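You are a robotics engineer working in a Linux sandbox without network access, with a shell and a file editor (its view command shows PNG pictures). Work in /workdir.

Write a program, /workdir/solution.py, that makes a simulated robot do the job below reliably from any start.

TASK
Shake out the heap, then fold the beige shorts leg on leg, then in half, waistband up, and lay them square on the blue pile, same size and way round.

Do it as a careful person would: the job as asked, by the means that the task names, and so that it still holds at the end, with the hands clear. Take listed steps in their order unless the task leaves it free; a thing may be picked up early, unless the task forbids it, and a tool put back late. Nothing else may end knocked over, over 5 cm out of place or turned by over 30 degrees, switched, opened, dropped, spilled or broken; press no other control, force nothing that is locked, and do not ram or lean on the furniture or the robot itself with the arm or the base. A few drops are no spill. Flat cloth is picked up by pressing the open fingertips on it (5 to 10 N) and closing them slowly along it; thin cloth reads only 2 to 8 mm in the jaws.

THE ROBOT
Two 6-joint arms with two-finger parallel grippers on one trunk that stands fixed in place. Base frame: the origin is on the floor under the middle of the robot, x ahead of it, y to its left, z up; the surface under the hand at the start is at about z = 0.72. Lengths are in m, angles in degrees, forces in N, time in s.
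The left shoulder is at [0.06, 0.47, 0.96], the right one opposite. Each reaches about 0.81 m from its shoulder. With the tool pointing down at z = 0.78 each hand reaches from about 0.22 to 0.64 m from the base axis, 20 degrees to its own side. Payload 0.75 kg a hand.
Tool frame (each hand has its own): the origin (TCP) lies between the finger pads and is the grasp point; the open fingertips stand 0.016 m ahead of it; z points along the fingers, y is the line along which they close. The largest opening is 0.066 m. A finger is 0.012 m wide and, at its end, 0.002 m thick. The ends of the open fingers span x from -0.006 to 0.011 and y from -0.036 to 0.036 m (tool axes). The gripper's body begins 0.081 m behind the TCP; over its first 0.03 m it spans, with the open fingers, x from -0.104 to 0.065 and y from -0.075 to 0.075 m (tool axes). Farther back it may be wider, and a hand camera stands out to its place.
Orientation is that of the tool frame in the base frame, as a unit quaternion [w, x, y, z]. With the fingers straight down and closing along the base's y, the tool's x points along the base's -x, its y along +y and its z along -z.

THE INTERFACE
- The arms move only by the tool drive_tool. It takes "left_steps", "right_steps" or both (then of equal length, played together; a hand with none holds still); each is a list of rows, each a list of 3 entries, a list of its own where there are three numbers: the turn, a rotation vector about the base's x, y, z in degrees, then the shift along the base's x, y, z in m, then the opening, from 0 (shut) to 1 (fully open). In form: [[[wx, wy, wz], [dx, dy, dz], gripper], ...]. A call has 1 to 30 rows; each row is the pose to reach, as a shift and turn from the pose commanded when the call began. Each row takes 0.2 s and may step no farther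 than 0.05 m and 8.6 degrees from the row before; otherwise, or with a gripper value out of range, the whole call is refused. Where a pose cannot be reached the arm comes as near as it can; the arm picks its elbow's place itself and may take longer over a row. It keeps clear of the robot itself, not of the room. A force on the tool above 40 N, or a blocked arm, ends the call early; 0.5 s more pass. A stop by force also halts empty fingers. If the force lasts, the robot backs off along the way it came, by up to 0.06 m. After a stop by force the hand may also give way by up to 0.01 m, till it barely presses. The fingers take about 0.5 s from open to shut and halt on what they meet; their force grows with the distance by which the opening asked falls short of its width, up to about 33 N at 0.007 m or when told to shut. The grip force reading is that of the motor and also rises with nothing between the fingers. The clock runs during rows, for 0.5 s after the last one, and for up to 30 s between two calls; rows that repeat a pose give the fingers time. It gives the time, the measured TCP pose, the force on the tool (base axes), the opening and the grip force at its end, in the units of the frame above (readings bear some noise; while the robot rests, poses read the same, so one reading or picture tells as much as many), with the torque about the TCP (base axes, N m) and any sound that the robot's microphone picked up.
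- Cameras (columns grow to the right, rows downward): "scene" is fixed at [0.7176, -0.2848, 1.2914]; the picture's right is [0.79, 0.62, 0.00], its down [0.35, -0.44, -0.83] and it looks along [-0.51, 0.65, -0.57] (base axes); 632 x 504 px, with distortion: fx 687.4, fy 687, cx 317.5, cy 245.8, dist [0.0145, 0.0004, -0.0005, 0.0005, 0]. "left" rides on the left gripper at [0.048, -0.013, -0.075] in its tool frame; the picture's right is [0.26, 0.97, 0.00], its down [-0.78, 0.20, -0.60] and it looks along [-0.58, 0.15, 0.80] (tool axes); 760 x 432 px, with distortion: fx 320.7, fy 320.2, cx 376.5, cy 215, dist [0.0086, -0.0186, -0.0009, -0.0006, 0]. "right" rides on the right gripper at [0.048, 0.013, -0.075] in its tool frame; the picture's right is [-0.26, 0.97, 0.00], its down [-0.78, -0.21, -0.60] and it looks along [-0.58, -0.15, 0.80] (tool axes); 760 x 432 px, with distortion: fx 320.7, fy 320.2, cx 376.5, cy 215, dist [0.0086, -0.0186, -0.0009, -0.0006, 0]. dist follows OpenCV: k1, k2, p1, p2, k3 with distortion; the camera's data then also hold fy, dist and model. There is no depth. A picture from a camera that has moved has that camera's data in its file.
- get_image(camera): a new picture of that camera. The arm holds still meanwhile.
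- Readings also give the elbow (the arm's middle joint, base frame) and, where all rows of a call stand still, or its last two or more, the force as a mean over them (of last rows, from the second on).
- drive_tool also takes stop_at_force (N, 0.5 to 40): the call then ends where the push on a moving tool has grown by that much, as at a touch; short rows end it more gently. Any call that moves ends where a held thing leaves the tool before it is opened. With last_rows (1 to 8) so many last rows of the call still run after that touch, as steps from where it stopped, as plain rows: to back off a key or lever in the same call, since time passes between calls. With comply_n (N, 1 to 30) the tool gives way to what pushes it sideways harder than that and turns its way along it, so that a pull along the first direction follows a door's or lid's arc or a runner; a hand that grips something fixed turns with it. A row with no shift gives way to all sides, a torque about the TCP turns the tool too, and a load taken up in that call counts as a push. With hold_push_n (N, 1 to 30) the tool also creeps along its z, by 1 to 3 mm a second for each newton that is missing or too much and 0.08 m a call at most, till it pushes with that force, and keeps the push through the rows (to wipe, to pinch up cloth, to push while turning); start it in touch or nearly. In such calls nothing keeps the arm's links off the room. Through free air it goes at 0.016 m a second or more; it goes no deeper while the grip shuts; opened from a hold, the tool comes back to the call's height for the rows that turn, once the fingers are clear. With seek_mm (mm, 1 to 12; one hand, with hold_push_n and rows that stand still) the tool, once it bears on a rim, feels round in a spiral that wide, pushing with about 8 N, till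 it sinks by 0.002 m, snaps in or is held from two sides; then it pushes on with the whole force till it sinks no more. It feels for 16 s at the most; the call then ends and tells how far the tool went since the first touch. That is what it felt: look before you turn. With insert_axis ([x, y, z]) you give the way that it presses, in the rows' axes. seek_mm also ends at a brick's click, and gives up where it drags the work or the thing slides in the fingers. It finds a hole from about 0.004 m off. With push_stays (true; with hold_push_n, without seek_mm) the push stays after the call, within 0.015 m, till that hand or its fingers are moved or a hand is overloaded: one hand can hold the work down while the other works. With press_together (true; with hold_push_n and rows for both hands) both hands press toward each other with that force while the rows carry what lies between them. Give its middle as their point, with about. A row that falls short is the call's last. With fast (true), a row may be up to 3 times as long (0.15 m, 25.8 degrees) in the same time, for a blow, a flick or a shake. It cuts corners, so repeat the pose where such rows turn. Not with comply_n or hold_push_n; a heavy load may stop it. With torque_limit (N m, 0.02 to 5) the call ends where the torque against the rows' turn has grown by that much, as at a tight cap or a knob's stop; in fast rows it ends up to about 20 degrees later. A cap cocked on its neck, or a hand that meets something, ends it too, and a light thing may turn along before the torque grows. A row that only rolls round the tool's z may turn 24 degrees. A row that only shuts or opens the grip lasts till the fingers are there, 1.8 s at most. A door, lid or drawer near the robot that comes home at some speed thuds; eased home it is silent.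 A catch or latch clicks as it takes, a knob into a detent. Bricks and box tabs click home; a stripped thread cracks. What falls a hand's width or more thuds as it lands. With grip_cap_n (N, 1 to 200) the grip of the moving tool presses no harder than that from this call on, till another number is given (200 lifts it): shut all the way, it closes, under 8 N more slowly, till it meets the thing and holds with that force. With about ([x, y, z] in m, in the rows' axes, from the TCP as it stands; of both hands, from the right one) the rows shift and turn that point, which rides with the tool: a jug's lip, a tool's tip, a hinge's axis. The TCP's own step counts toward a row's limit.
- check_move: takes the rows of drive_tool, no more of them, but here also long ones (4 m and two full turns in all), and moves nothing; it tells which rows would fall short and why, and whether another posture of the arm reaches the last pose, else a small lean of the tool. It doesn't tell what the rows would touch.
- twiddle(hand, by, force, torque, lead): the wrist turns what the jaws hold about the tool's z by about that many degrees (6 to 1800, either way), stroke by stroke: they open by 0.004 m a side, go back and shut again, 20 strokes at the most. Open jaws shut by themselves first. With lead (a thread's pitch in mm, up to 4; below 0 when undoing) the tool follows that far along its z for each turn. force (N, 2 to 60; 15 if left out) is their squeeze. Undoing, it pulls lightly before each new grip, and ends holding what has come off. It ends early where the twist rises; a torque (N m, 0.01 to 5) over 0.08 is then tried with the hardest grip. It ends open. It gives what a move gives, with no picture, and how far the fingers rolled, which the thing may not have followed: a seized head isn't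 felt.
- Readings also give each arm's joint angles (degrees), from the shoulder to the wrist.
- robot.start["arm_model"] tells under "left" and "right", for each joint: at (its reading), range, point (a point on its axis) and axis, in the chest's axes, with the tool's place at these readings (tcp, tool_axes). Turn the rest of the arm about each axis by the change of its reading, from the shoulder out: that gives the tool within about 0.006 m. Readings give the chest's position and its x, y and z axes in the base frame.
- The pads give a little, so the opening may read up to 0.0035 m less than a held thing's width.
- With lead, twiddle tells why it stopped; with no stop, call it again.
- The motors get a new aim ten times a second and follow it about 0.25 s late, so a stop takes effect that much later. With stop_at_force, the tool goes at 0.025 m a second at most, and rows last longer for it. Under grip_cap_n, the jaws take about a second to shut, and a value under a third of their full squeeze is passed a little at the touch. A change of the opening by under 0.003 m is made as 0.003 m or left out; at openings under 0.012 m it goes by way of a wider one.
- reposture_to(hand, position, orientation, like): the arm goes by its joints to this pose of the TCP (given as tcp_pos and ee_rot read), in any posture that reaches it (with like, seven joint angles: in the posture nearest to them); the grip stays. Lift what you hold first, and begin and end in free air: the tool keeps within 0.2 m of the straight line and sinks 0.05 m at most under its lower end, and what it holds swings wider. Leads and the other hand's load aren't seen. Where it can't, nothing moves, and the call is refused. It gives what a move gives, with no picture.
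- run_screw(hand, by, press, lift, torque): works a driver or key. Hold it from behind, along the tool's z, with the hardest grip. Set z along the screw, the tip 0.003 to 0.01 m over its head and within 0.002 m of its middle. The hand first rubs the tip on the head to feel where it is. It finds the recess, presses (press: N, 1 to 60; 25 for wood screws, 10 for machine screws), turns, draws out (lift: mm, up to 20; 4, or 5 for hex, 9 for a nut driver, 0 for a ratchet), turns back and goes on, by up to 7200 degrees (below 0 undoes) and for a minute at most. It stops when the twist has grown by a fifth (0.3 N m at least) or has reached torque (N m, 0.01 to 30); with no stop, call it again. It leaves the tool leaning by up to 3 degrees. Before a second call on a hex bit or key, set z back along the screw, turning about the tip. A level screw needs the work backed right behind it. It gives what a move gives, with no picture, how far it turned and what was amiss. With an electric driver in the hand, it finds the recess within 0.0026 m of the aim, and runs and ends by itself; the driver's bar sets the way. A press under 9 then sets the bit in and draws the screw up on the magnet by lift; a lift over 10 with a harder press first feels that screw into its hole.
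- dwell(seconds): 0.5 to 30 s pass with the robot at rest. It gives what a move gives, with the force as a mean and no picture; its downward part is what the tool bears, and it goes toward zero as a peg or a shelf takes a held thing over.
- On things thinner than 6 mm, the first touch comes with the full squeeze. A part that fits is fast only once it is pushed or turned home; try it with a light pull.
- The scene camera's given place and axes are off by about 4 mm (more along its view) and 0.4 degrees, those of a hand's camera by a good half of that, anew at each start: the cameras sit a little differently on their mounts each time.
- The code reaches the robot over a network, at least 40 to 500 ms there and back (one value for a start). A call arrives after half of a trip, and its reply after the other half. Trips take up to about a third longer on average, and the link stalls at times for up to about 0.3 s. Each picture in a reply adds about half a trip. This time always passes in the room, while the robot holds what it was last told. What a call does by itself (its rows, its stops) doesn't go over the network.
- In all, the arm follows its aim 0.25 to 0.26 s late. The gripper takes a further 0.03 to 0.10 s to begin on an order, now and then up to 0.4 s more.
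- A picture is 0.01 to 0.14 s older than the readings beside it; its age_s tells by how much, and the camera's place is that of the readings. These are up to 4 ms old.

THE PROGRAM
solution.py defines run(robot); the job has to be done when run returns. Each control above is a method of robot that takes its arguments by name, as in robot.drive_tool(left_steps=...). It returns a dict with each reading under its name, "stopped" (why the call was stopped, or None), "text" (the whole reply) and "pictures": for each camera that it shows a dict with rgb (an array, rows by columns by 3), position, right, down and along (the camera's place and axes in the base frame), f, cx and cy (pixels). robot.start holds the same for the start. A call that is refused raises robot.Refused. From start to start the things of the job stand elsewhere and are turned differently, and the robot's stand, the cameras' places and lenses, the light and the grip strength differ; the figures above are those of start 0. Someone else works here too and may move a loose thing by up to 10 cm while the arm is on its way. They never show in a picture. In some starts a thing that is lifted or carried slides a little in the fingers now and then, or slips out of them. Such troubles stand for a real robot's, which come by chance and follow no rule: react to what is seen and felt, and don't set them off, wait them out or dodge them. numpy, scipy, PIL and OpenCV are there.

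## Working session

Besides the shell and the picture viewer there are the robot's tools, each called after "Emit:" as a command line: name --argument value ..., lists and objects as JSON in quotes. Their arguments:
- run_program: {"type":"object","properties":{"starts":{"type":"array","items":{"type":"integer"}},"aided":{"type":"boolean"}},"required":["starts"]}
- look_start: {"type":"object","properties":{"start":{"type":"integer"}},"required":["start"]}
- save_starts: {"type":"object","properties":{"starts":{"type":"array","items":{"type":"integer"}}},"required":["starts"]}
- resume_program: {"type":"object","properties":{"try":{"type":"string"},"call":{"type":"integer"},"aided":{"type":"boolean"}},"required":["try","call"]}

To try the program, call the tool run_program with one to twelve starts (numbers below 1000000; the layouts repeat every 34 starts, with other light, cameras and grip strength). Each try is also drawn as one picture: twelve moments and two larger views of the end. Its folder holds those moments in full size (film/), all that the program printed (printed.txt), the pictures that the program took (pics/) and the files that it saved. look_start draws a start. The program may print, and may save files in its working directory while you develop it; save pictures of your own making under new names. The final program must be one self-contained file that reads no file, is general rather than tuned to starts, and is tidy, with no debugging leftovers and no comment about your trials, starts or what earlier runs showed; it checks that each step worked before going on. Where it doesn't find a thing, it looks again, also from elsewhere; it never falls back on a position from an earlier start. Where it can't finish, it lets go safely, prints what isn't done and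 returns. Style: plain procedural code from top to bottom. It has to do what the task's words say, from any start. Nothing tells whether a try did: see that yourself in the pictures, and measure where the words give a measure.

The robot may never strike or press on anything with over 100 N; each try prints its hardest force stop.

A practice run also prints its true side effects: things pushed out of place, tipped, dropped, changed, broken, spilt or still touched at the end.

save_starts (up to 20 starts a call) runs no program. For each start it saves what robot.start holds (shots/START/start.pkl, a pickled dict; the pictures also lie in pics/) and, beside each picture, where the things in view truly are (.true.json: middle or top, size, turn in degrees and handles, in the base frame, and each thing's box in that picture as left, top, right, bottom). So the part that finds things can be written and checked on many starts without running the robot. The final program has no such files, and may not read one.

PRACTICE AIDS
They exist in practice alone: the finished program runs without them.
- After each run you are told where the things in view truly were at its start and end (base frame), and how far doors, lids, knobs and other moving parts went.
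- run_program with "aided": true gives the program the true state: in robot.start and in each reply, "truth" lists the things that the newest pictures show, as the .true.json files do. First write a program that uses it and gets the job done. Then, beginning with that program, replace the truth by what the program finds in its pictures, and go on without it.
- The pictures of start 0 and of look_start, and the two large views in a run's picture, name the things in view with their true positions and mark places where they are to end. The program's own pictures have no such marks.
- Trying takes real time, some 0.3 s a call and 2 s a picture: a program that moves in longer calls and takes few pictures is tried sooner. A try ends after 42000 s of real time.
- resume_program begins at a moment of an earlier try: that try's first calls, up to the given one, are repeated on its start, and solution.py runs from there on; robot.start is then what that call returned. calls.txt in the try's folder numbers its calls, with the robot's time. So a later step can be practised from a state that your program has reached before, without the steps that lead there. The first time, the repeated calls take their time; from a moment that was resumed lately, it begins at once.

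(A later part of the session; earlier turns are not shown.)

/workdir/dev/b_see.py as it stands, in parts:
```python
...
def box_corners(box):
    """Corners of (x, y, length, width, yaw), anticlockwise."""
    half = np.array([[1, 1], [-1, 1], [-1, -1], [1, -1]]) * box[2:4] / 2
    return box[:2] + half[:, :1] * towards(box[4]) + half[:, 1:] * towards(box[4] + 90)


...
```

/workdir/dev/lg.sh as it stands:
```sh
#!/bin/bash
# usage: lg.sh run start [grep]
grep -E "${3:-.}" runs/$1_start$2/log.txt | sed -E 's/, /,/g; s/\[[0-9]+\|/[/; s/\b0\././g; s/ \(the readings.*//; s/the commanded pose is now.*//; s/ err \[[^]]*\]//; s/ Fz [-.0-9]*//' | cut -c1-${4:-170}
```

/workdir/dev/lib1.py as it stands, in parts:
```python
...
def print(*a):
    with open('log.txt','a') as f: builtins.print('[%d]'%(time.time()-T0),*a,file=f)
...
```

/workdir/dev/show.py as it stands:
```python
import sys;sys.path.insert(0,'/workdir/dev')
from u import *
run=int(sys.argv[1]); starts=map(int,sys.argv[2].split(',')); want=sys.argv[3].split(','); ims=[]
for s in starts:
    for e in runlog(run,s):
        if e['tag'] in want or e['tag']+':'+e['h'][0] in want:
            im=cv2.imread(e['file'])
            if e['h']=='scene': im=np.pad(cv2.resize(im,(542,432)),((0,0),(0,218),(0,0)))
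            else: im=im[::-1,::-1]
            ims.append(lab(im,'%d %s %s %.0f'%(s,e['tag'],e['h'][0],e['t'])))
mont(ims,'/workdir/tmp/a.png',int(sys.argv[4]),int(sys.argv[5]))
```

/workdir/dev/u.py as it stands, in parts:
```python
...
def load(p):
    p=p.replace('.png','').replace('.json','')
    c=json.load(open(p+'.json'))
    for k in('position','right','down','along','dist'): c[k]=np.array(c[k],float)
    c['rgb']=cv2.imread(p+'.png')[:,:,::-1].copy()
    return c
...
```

View /workdir/tmp/a.png

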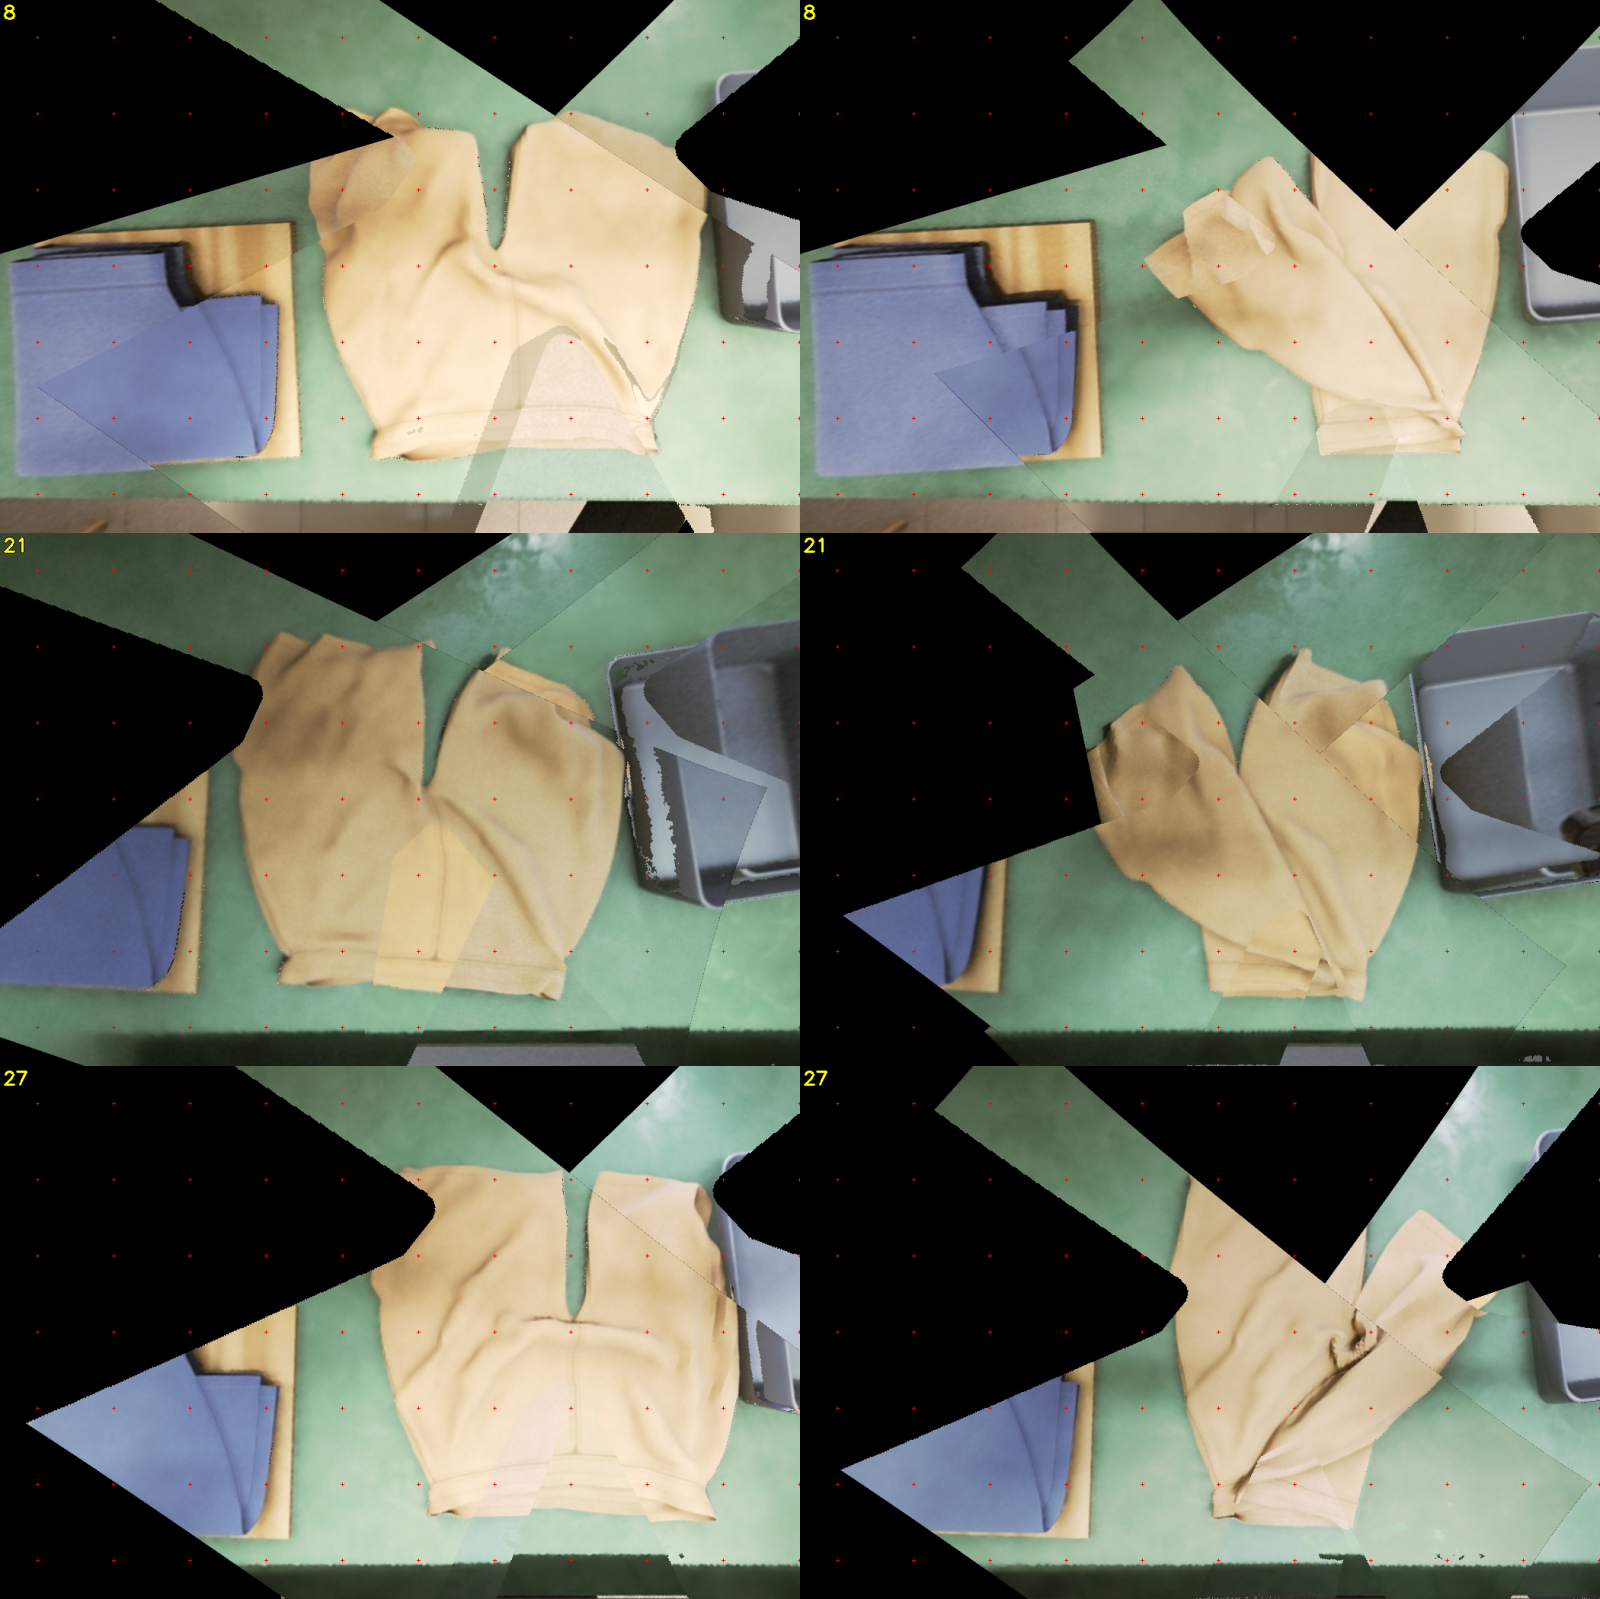

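```bash
cd /workdir; cat dev/lay.py | head -20; cat > dev/t_x.py <<'E'
exec(open('/workdir/dev/t_base.py').read())
def things(s):
    T={}
    for f in glob.glob(f'/workdir/shots/{s}/pics/*.true.json'):
        d=json.load(open(f))
        for t in (d if isinstance(d,list) else d.get('things',d.get('truth'))):
            if t['name'].startswith('folded') and t['centre'][2]<0.745: continue
            T[t['name']]=t
    return T
for s in range(34):
    T=things(s); o=[s]
    h=T.get('beige shorts'); o.append(np.round(h['centre'][:2],2) if h else None); o.append(('W3',np.round(h['own_corners'][3][:2],2)) if h else None)
    b=T.get('work basket')
    if b:
        c=box_corners(np.array([*b['centre'][:2],0.29,0.22,b['yaw']])); c=c[np.argsort(-c[:,1])[:2]]; c=c[np.argsort(c[:,0])]; o+=['basket',c[0],c[1]]
    p=T.get('folded blue shorts')
    if p: o+=['pile',np.round(p['centre'][:2],2),p['yaw']]
    print(*o)
E
python3 dev/t_x.py
```

```text
import sys;sys.path.insert(0,'dev')
from u import *
def things(s): return {x['name']:x for c in('scene','left','right') for x in json.load(open(f'/workdir/shots/{s}/pics/000_{c}.true.json'))['things']}
if __name__=='__main__':
  ims=[]
  for s in range(34):
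    th=things(s); im=np.full((200,310,3),255,np.uint8); P=lambda x,y:(int((0.9-y)*200),int((1.05-x)*200))
    for y in np.arange(-0.6,0.9,0.2): cv2.line(im,P(0,y),P(1,y),(150,150,150) if abs(y)<.01 else (225,225,225))
    for x in np.arange(0.2,1.01,0.2): cv2.line(im,P(x,-1),P(x,1),(225,225,225))
    for sy in(.47,-.47): cv2.circle(im,P(.06,sy),int(.68*200),(0,180,0))
    for n,col in(('work basket',(0,0,255)),('pile board',(255,0,0))):
        if n not in th: continue
        t=th[n];a=np.radians(t['yaw']);R=np.array([[np.cos(a),-np.sin(a)],[np.sin(a),np.cos(a)]])
        k=(np.array([[1,1],[1,-1],[-1,-1],[-1,1]])*t['size'][:2]/2)@R.T+t['centre'][:2]
        cv2.polylines(im,[np.array([P(*q) for q in k])],True,col,2)
    if 'beige shorts' in th:
        t=th['beige shorts'];cv2.circle(im,P(*t['centre'][:2]),22,(0,140,200),2);cv2.circle(im,P(*t['own_corners'][3][:2]),4,(0,0,0),-1)
    cv2.putText(im,str(s),(3,18),0,.6,(0,0,0),2); cv2.rectangle(im,(0,0),(309,199),(0,0,0)); ims.append(im)
  mont(ims,'tmp/a.png',6,310)
0 [0.45 0.13] ('W3', array([0.54, 0.16])) basket [ 0.43 -0.12] [ 0.71 -0.16] pile [0.42 0.54] -74.0
1 [0.41 0.09] ('W3', array([0.32, 0.06])) basket [ 0.49 -0.09] [ 0.77 -0.17] pile [0.4  0.53] -90.0
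2 [ 0.46 -0.06] ('W3', array([ 0.37, -0.09])) basket [ 0.54 -0.23] [ 0.81 -0.34]
3 [ 0.45 -0.02] ('W3', array([0.54, 0.01])) basket [ 0.5 -0.3] [ 0.79 -0.32] pile [0.46 0.42] -75.0
4 [0.45 0.03] ('W3', array([0.54, 0.06])) pile [0.39 0.46] -86.0
5 [ 0.45 -0.02] ('W3', array([0.54, 0.01])) pile [0.44 0.37] -110.0
6 [0.41 0.19] ('W3', array([0.32, 0.16])) basket [0.45 0.  ] [ 0.73 -0.05] pile [0.4  0.63] -74.0
7 [0.45 0.18] ('W3', array([0.54, 0.21])) basket [ 0.49 -0.12] [ 0.78 -0.13] pile [0.38 0.6 ] -78.0
8 [0.45 0.08] ('W3', array([0.54, 0.11])) basket [ 0.43 -0.2 ] [ 0.71 -0.17] pile [0.39 0.53] -85.0
9 [ 0.45 -0.02] ('W3', array([0.54, 0.01])) pile [0.46 0.42] -79.0
10 [0.46 0.04] ('W3', array([0.37, 0.01])) basket [ 0.46 -0.15] [ 0.75 -0.2 ] pile [0.42 0.46] -89.0
11 [0.45 0.13] ('W3', array([0.54, 0.16])) basket [ 0.5  -0.15] [ 0.79 -0.12] pile [0.39 0.52] -90.0
12 [0.45 0.03] ('W3', array([0.54, 0.06])) basket [ 0.54 -0.17] [ 0.82 -0.25] pile [0.4  0.42] -100.0
13 [0.51 0.09] ('W3', array([0.42, 0.06]))
14 [0.46 0.09] ('W3', array([0.37, 0.06])) pile [0.41 0.51] -83.0
15 [0.46 0.09] ('W3', array([0.37, 0.06])) basket [ 0.4  -0.15] [ 0.69 -0.11]
16 [0.51 0.09] ('W3', array([0.42, 0.06])) pile [0.49 0.57] -77.0
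17 [ 0.46 -0.06] ('W3', array([ 0.37, -0.09])) pile [0.39 0.39] -101.0
18 [0.46 0.04] ('W3', array([0.37, 0.01])) pile [0.46 0.51] -84.0
19 [0.45 0.13] ('W3', array([0.54, 0.16])) basket [ 0.48 -0.17] [ 0.76 -0.12] pile [0.44 0.59] -103.0
20 [0.45 0.18] ('W3', array([0.54, 0.21])) basket [ 0.48 -0.11] [ 0.76 -0.05] pile [0.43 0.58] -85.0
21 [0.4  0.18] ('W3', array([0.49, 0.21])) basket [ 0.37 -0.1 ] [ 0.66 -0.06] pile [0.41 0.64] -92.0
22 [ 0.46 -0.06] ('W3', array([ 0.37, -0.09]))
23 [0.46 0.09] ('W3', array([0.37, 0.06])) basket [ 0.49 -0.18] [ 0.78 -0.16] pile [0.46 0.52] -77.0
24 [0.5  0.08] ('W3', array([0.59, 0.11]))
25 [0.46 0.09] ('W3', array([0.37, 0.06])) basket [ 0.48 -0.18] [ 0.75 -0.07]
26 [0.45 0.03] ('W3', array([0.54, 0.06]))
27 [0.41 0.04] ('W3', array([0.32, 0.01])) basket [ 0.4  -0.22] [ 0.69 -0.19]
28 [0.45 0.08] ('W3', array([0.54, 0.11])) basket [ 0.43 -0.23] [ 0.7 -0.1] pile [0.43 0.51] -79.0
29 [0.45 0.18] ('W3', array([0.54, 0.21])) basket [ 0.4 -0.1] [ 0.69 -0.07] pile [0.46 0.62] -70.0
30 [0.45 0.08] ('W3', array([0.54, 0.11])) pile [0.39 0.46] -100.0
31 [0.46 0.04] ('W3', array([0.37, 0.01])) basket [ 0.51 -0.11] [ 0.78 -0.21] pile [0.43 0.54] -106.0
32 [0.46 0.04] ('W3', array([0.37, 0.01]))
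33 [0.45 0.18] ('W3', array([0.54, 0.21])) basket [ 0.53 -0.05] [ 0.81 -0.11] pile [0.43 0.57] -82.0
```

```bash
cd /workdir; sed -n 18,30p runs/009_start8/calls.txt | cut -c1-250; grep -h -E "press|lift|spread|shake|over" runs/009_start8/log.txt | grep -v TRUTH | cut -c1-100; grep -rh -i "command" runs/00[2-8]*/printed.txt runs/00[2-9]*/log.txt | sed -E 's/.*(.{90}command.{120}).*/\1/' | sed -E 's/[0-9.]+/N/g' | sort | uniq -c | sort -rn | head -8; for s in 6 21 10; do dev/lg.sh 009 $s 'TRUTH|press' 140| head -6; done
```

```text
18 12.8 s drive_tool
19 12.8 s get_image
20 14.2 s drive_tool
21 15.6 s drive_tool
22 18.0 s drive_tool
23 19.1 s drive_tool
24 20.5 s drive_tool
25 23.3 s drive_tool
26 26.2 s drive_tool
27 26.3 s get_image
28 30.9 s drive_tool
29 32.6 s drive_tool
30 32.6 s get_image
[100|15.6] press left [0.529, 0.11, 0.741] err [-3, 2, -10] Fz 5.9 w 66.1 g 0.1
[316|20.5] lift left [0.526, 0.113, 0.757] err [-6, 5, -14] Fz -8.2 w 3.0 g 7.2
[529|26.2] shake left [0.382, 0.117, 1.432] err [2, -3, 2] Fz -16.9 w 3.0 g 7.6
[964|37.6] press right [0.447, 0.057, 0.744] err [-4, -3, -10] Fz 7.7 w 66.1 g 0.1
[1297|45.7] lift right [0.445, 0.056, 0.759] err [-6, -4, -14] Fz -9.3 w 1.9 g 25.5
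[1406|49.0] spread left [0.332, 0.256, 1.302] err [2, -4, 2] Fz -13.5 w 3.0 g 7.4
[1406|49.0] spread right [0.332, -0.075, 1.306] err [2, 6, 6] Fz -2.9 w 1.9 g 25.8
[1502|53.0] shake left [0.329, 0.258, 1.302] err [-1, -2, 2] Fz -13.5 w 3.0 g 7.4
[1502|53.0] shake right [0.328, -0.074, 1.305] err [-2, 6, 5] Fz -20.2 w 1.9 g 25.2
[1678|68.4] press left [0.268, 0.233, 0.753] err [-1, 1, 3] Fz 5.3 w 65.7 g 0.1
[1737|72.1] lift left [0.265, 0.237, 0.781] err [-3, 5, -2] Fz -8.2 w 3.4 g 3.8
[1822|75.5] over left [0.273, -0.08, 0.748] err [3, 6, 0] Fz 4.9 w 4.2 g 5.6
[1924|85.7] press right [0.283, -0.092, 0.758] err [-2, -1, 1] Fz 5.1 w 65.7 g 0.1
[1924|85.7] press left [0.281, 0.05, 0.75] err [-1, 3, -7] Fz 5.7 w 66.1 g 0.0
[2028|90.1] lift right [0.28, -0.096, 0.781] err [-5, -5, -7] Fz -8.4 w 3.8 g 4.1
[2028|90.1] lift left [0.28, 0.051, 0.775] err [-2, 4, -5] Fz -10.1 w 2.7 g 24.8
[2186|95.4] shake left [0.36, 0.024, 1.283] err [0, -8, -7] Fz -16.3 w 2.7 g 24.9
[2186|95.4] shake right [0.36, -0.086, 1.288] err [0, 7, -2] Fz -15.7 w 3.4 g 2.2
[2557|115.4] press left [0.481, 0.016, 0.757] err [-4, 0, -11] Fz 7.2 w 65.4 g 0.5
[2704|120.0] lift left [0.48, 0.018, 0.773] err [-3, 2, -17] Fz -8.7 w 9.5 g 24.8
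      5 [N] STOPPED stopped in row N (right hand): the force on the tool passed its limit at N N (the readings are from after the stop); the commanded pose is now the measured one []
      3 [N|N] STOPPED stopped in row N (left hand): the held thing left the tool; the commanded pose is now the measured one []
      3 [N] STOPPED stopped in row N (right hand): the held thing left the tool; the commanded pose is now the measured one []
      3 STOPPED stopped in row N (right hand): the force on the tool passed its limit at N N (the readings are from after the stop); the commanded pose is now the measured one []
      2 z t=N right cmd [ N  -N  N] err [N N N] rerr [N N N] F [N, -N, N] w N g N q [N, N, N, N, N, N, -N] stopped in row N (right hand): the force on the tool passed its limit at N N (the readings are from after the stop); the commanded pose is now the measured one
      2 STOPPED stopped in row N (left hand): the force on the tool passed its limit at N N (the readings are from after the stop); the commanded pose is now the measured one []
      1 z t=N right cmd [ N -N  N] err [N N N] rerr [N N N] F [-N, N, N] w N g N q [N, N, N, N, N, N, N] stopped in row N (left hand): the force on the tool passed its limit at N N (the readings are from after the stop); the commanded pose is now the measured one
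      1 z t=N right cmd [ N -N  N] err [N N N] rerr [N N N] F [-N, -N, N] w N g N q [N, N, N, N, N, N, N] stopped in row N (left hand): the force on the tool passed its limit at N N (the readings are from after the stop); the commanded pose is now the measured one
[15.6]   TRUTH heap [[.457,.179,.721],[.448,.309,.721],[.343,.307,.726],[.318,.159,.722]] neck [.391,.265,.721] top .835 open .18 
[18.9]   TRUTH heap [[.457,.179,.721],[.448,.309,.721],[.343,.307,.726],[.318,.159,.722]] neck [.391,.265,.721] top .835 open .18 
[26.0] press left [.326,.163,.744] w 66.0 g .1
[42.5]   TRUTH hang [[.472,.14,.984],[.294,.073,.779],[.521,.034,1.116],[.421,.122,1.411]] neck [.5,.105,1.229] top 1.43 open .12 
[50.8]   TRUTH fan [[.405,-.027,.722],[.323,.133,.721],[.451,.065,.764],[.457,.36,.811]] neck [.469,.185,.73] top .83 open .36 
[58.7] press right [.441,.074,.762] w 66.0 g .1
[14.2]   TRUTH heap [[.353,.191,.721],[.362,.062,.721],[.467,.063,.726],[.492,.211,.722]] neck [.419,.105,.721] top .835 open .18 
[17.2]   TRUTH heap [[.353,.191,.721],[.362,.062,.721],[.467,.063,.726],[.492,.211,.722]] neck [.419,.105,.721] top .835 open .18 
[23.5] press left [.483,.209,.742] w 65.9 g .0
[35.5]   TRUTH hang [[.468,.162,1.001],[.32,.059,.811],[.539,.079,1.141],[.416,.125,1.406]] neck [.506,.135,1.239] top 1.443 open .13 
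[43.1]   TRUTH fan [[.363,.029,.721],[.25,.038,.721],[.488,.079,.752],[.411,.382,.808]] neck [.458,.222,.724] top .84 open .35 
[50.4] press right [.468,.083,.742] w 65.9 g .1
[10.1]   TRUTH heap [[.507,.029,.721],[.498,.159,.721],[.393,.157,.726],[.368,.009,.722]] neck [.441,.115,.721] top .835 open .18 
[12.1]   TRUTH heap [[.507,.029,.721],[.498,.159,.721],[.393,.157,.726],[.368,.009,.722]] neck [.441,.115,.721] top .835 open .18 
[17.1] press left [.374,.014,.743] w 65.8 g .1
[23.8]   TRUTH  [[.507,.029,.721],[.499,.162,.721],[.395,.163,.726],[.36,.035,.722]] neck [.443,.119,.721] top .834 open .18 
[28.0] press left [.364,.038,.744] w 66.1 g .2
[34.7]   TRUTH  [[.507,.029,.721],[.495,.164,.721],[.387,.155,.725],[.361,.037,.722]] neck [.441,.116,.721] top .834 open .18 
```

```bash
cd /workdir; for s in 0 1 3 4 8 10 12 14 18 26 27 31; do echo "== $(grep -m1 -i variant runs/008_start$s/log.txt | cut -c1-40)"; grep -E "press|shut|half|lift|cap28|STOP" runs/008_start$s/log.txt | sed -E 's/^\[[0-9]+\] //; s/cmd \[[^]]*\]//; s/rerr \[[^]]*\]//; s/ q \[.*//; s/STOPPED.*\): /STOP /; s/; the comm.*//' | tr -s ' ' | cut -c1-95 | head -6; done | head -64
```

```text
== [0] start 0 variant 0
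press t=24.5 left pos [0.542 0.163 0.74 ] err [ 0 2 -8] F [-3.1, 1.8, 4.4] w 0.0599 g 0.2
shut t=30.5 left pos [0.543 0.161 0.738] err [ 1 0 -10] F [-8.7, 5.7, 8.7] w 0.0023 g 7.5
lift t=31.4 left pos [0.537 0.165 0.753] err [ -5 4 -35] F [10.4, -6.6, -7.8] w 0.0023 g 7.7
cap28 t=32.6 left pos [0.537 0.165 0.755] err [ -5 4 -33] F [18.5, -12.0, -6.7] w 0.002 g 33.1
== [0] start 1 variant 5
press t=19.9 right pos [0.316 0.057 0.743] err [-1 -1 -6] F [0.8, 3.3, 3.6] w 0.0589 g 0.1
half t=21.1 right pos [0.316 0.057 0.742] err [-1 -2 -6] F [1.3, 2.1, 3.9] w 0.0116 g 0.8
shut t=22.2 right pos [0.315 0.054 0.74 ] err [ -2 -5 -15] F [6.0, 13.8, -0.4] w 0.0023 g 3.7
lift t=23.2 right pos [0.314 0.051 0.767] err [ -3 -8 -28] F [4.4, 10.2, -7.2] w 0.0023 g 3.7
cap28 t=24.4 right pos [0.314 0.05 0.768] err [ -3 -8 -27] F [7.1, 15.1, -7.8] w 0.0017 g 33.2
== [0] start 3 variant 4
press t=20.9 left pos [0.53 0.016 0.755] err [-1 3 4] F [-6.9, 8.8, 10.8] w 0.0602 g 0.2
shut t=28.9 left pos [0.53 0.015 0.755] err [-1 1 1] F [0.9, -2.1, 4.0] w 0.0032 g 8.6
lift t=29.9 left pos [0.526 0.018 0.774] err [ -4 5 -20] F [10.4, -14.0, -10.2] w 0.0029 g 8.3
cap28 t=31.1 left pos [0.526 0.02 0.774] err [ -5 6 -21] F [11.2, -12.6, -10.6] w 0.0026 g 33.0
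== [0] start 4 variant 1
press t=28.1 left pos [0.529 0.065 0.745] err [-4 5 -6] F [-10.2, 12.4, 8.2] w 0.0601 g 0.1
shut t=34.1 left pos [0.53 0.062 0.745] err [-3 3 -7] F [-2.7, 3.7, 4.3] w 0.003 g 14.6
lift t=35.2 left pos [0.527 0.066 0.765] err [ -6 6 -27] F [11.5, -14.2, -9.2] w 0.003 g 13.9
cap28 t=36.4 left pos [0.526 0.066 0.765] err [ -7 7 -26] F [8.7, -9.3, -7.2] w 0.0026 g 33.1
== [0] start 8 variant 2
press t=24.1 left pos [0.539 0.109 0.742] err [ 1 0 -9] F [0.8, -2.4, 7.9] w 0.06 g 0.2
shut t=26.8 left pos [0.54 0.11 0.741] err [ 2 1 -9] F [1.1, -0.7, 6.8] w 0.003 g 25.0
lift t=27.7 left pos [0.535 0.114 0.759] err [ -3 4 -31] F [11.2, -11.7, -7.9] w 0.003 g 25.3
cap28 t=28.9 left pos [0.535 0.114 0.759] err [ -3 4 -31] F [11.4, -10.2, -8.1] w 0.003 g 24.9
== [0] start 10 variant 0
STOPPED None [('right', 'row 2 (row 2: the arm is stretched; short by 0.011 m and 0.0 degrees)'
STOPPED None [('right', 'row 5 (row 5: the arm is stretched; short by 0.002 m and 8.0 degrees)'
press t=18.8 right pos [0.365 0.006 0.751] err [-3 -3 3] F [-3.2, -5.1, 5.6] w 0.0589 g 0.0
shut t=21.9 right pos [0.367 0.008 0.738] err [-1 -1 -9] F [-8.8, -14.0, 10.6] w 0.0 g 17.4
lift t=22.8 right pos [0.365 0.002 0.759] err [ -3 -7 -29] F [11.0, 17.8, -5.4] w 0.0 g 17.3
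cap28 t=24.1 right pos [0.365 0.002 0.759] err [ -3 -7 -29] F [10.5, 17.2, -7.2] w 0.0 g 16.8
== [0] start 12 variant 3
press t=32.7 left pos [0.529 0.064 0.746] err [-4 4 -5] F [-6.6, 7.3, 8.2] w 0.0597 g 0.2
shut t=44.9 left pos [0.528 0.062 0.747] err [-5 2 -8] F [1.0, -1.3, 2.3] w 0.003 g 15.9
lift t=45.8 left pos [0.526 0.064 0.769] err [ -7 4 -25] F [12.4, -15.6, -9.5] w 0.003 g 15.9
cap28 t=47.0 left pos [0.525 0.066 0.768] err [ -8 6 -26] F [14.1, -17.2, -8.4] w 0.0027 g 33.4
== [0] start 14 variant 3
press t=20.4 right pos [0.362 0.055 0.742] err [-2 -3 -9] F [-0.4, -0.6, 3.7] w 0.0589 g 0.2
shut t=28.5 right pos [0.361 0.053 0.74 ] err [ -3 -5 -13] F [-7.6, -15.5, 3.8] w 0.002 g 6.6
lift t=29.8 right pos [0.36 0.049 0.765] err [ -4 -9 -29] F [10.1, 22.4, -7.6] w 0.002 g 6.4
cap28 t=31.1 right pos [0.36 0.048 0.765] err [ -5 -10 -28] F [8.1, 16.3, -7.8] w 0.0014 g 33.1
== [0] start 18 variant 1
press t=21.4 right pos [0.366 0.006 0.74 ] err [-2 -3 -8] F [-6.3, -9.4, 8.2] w 0.0588 g 0.1
shut t=27.5 right pos [0.363 0.01 0.739] err [-5 1 -9] F [-5.1, -5.2, 6.2] w 0.002 g 4.9
lift t=28.6 right pos [0.362 0.002 0.758] err [ -6 -7 -30] F [5.4, 7.6, -7.3] w 0.002 g 4.6
cap28 t=29.9 right pos [0.363 0.002 0.76 ] err [ -5 -7 -28] F [12.4, 19.7, -7.5] w 0.0011 g 33.
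== [0] start 26 variant 2
press t=24.7 left pos [0.532 0.063 0.743] err [-1 3 -9] F [-7.3, 9.4, 7.7] w 0.0593 g 0.0
shut t=30.9 left pos [0.532 0.062 0.742] err [-1 2 -9] F [-6.1, 7.8, 7.0] w 0.0029 g 13.3
lift t=32.1 left pos [0.53 0.064 0.762] err [ -3 5 -30] F [14.7, -17.2, -9.2] w 0.0029 g 13.5
cap28 t=33.5 left pos [0.529 0.065 0.761] err [ -4 5 -30] F [14.6, -17.3, -9.8] w 0.0025 g 33.1
== [0] start 27 variant 4
press t=18.9 right pos [0.318 0.005 0.742] err [ 0 -4 -6] F [-0.8, -0.9, 5.0] w 0.059 g 0.0
shut t=35.9 right pos [0.316 0.001 0.738] err [ -2 -8 -13] F [1.4, 0.7, 0.0] w 0.0021 g 5.2
lift t=36.7 right pos [ 0.315 -0.001 0.767] err [ -3 -10 -24] F [4.8, 8.7, -6.8] w 0.0021 g 5.6
cap28 t=37.9 right pos [ 0.315 -0.001 0.769] err [ -3 -10 -22] F [11.3, 18.7, -7.2] w 0.0015 g 
== [0] start 31 variant 5
press t=20.0 right pos [0.367 0.007 0.739] err [-1 -2 -9] F [-5.3, -8.4, 4.7] w 0.059 g 0.1
half t=21.6 right pos [0.367 0.007 0.737] err [ -1 -2 -11] F [-4.4, -6.6, 3.0] w 0.0138 g 0.0
shut t=22.8 right pos [0.366 0.005 0.735] err [ -2 -4 -19] F [7.7, 11.6, -4.2] w 0.0015 g 33.4
lift t=23.9 right pos [0.364 0.002 0.768] err [ -4 -7 -26] F [10.3, 16.1, -7.1] w 0.0015 g 33.2
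cap28 t=25.2 right pos [0.364 0.002 0.768] err [ -4 -7 -26] F [7.9, 11.0, -7.4] w 0.0015 g 32.6
```

```bash
cd /workdir; python3 dev/show.py 9 0,1,6,8,12,14,21,27 end:l,hover:l 8 250; python3 dev/show.py 9 0,1,6,8,12,14,21,3,5,17,27 end:l 3 600
```

```text
(no output)
```

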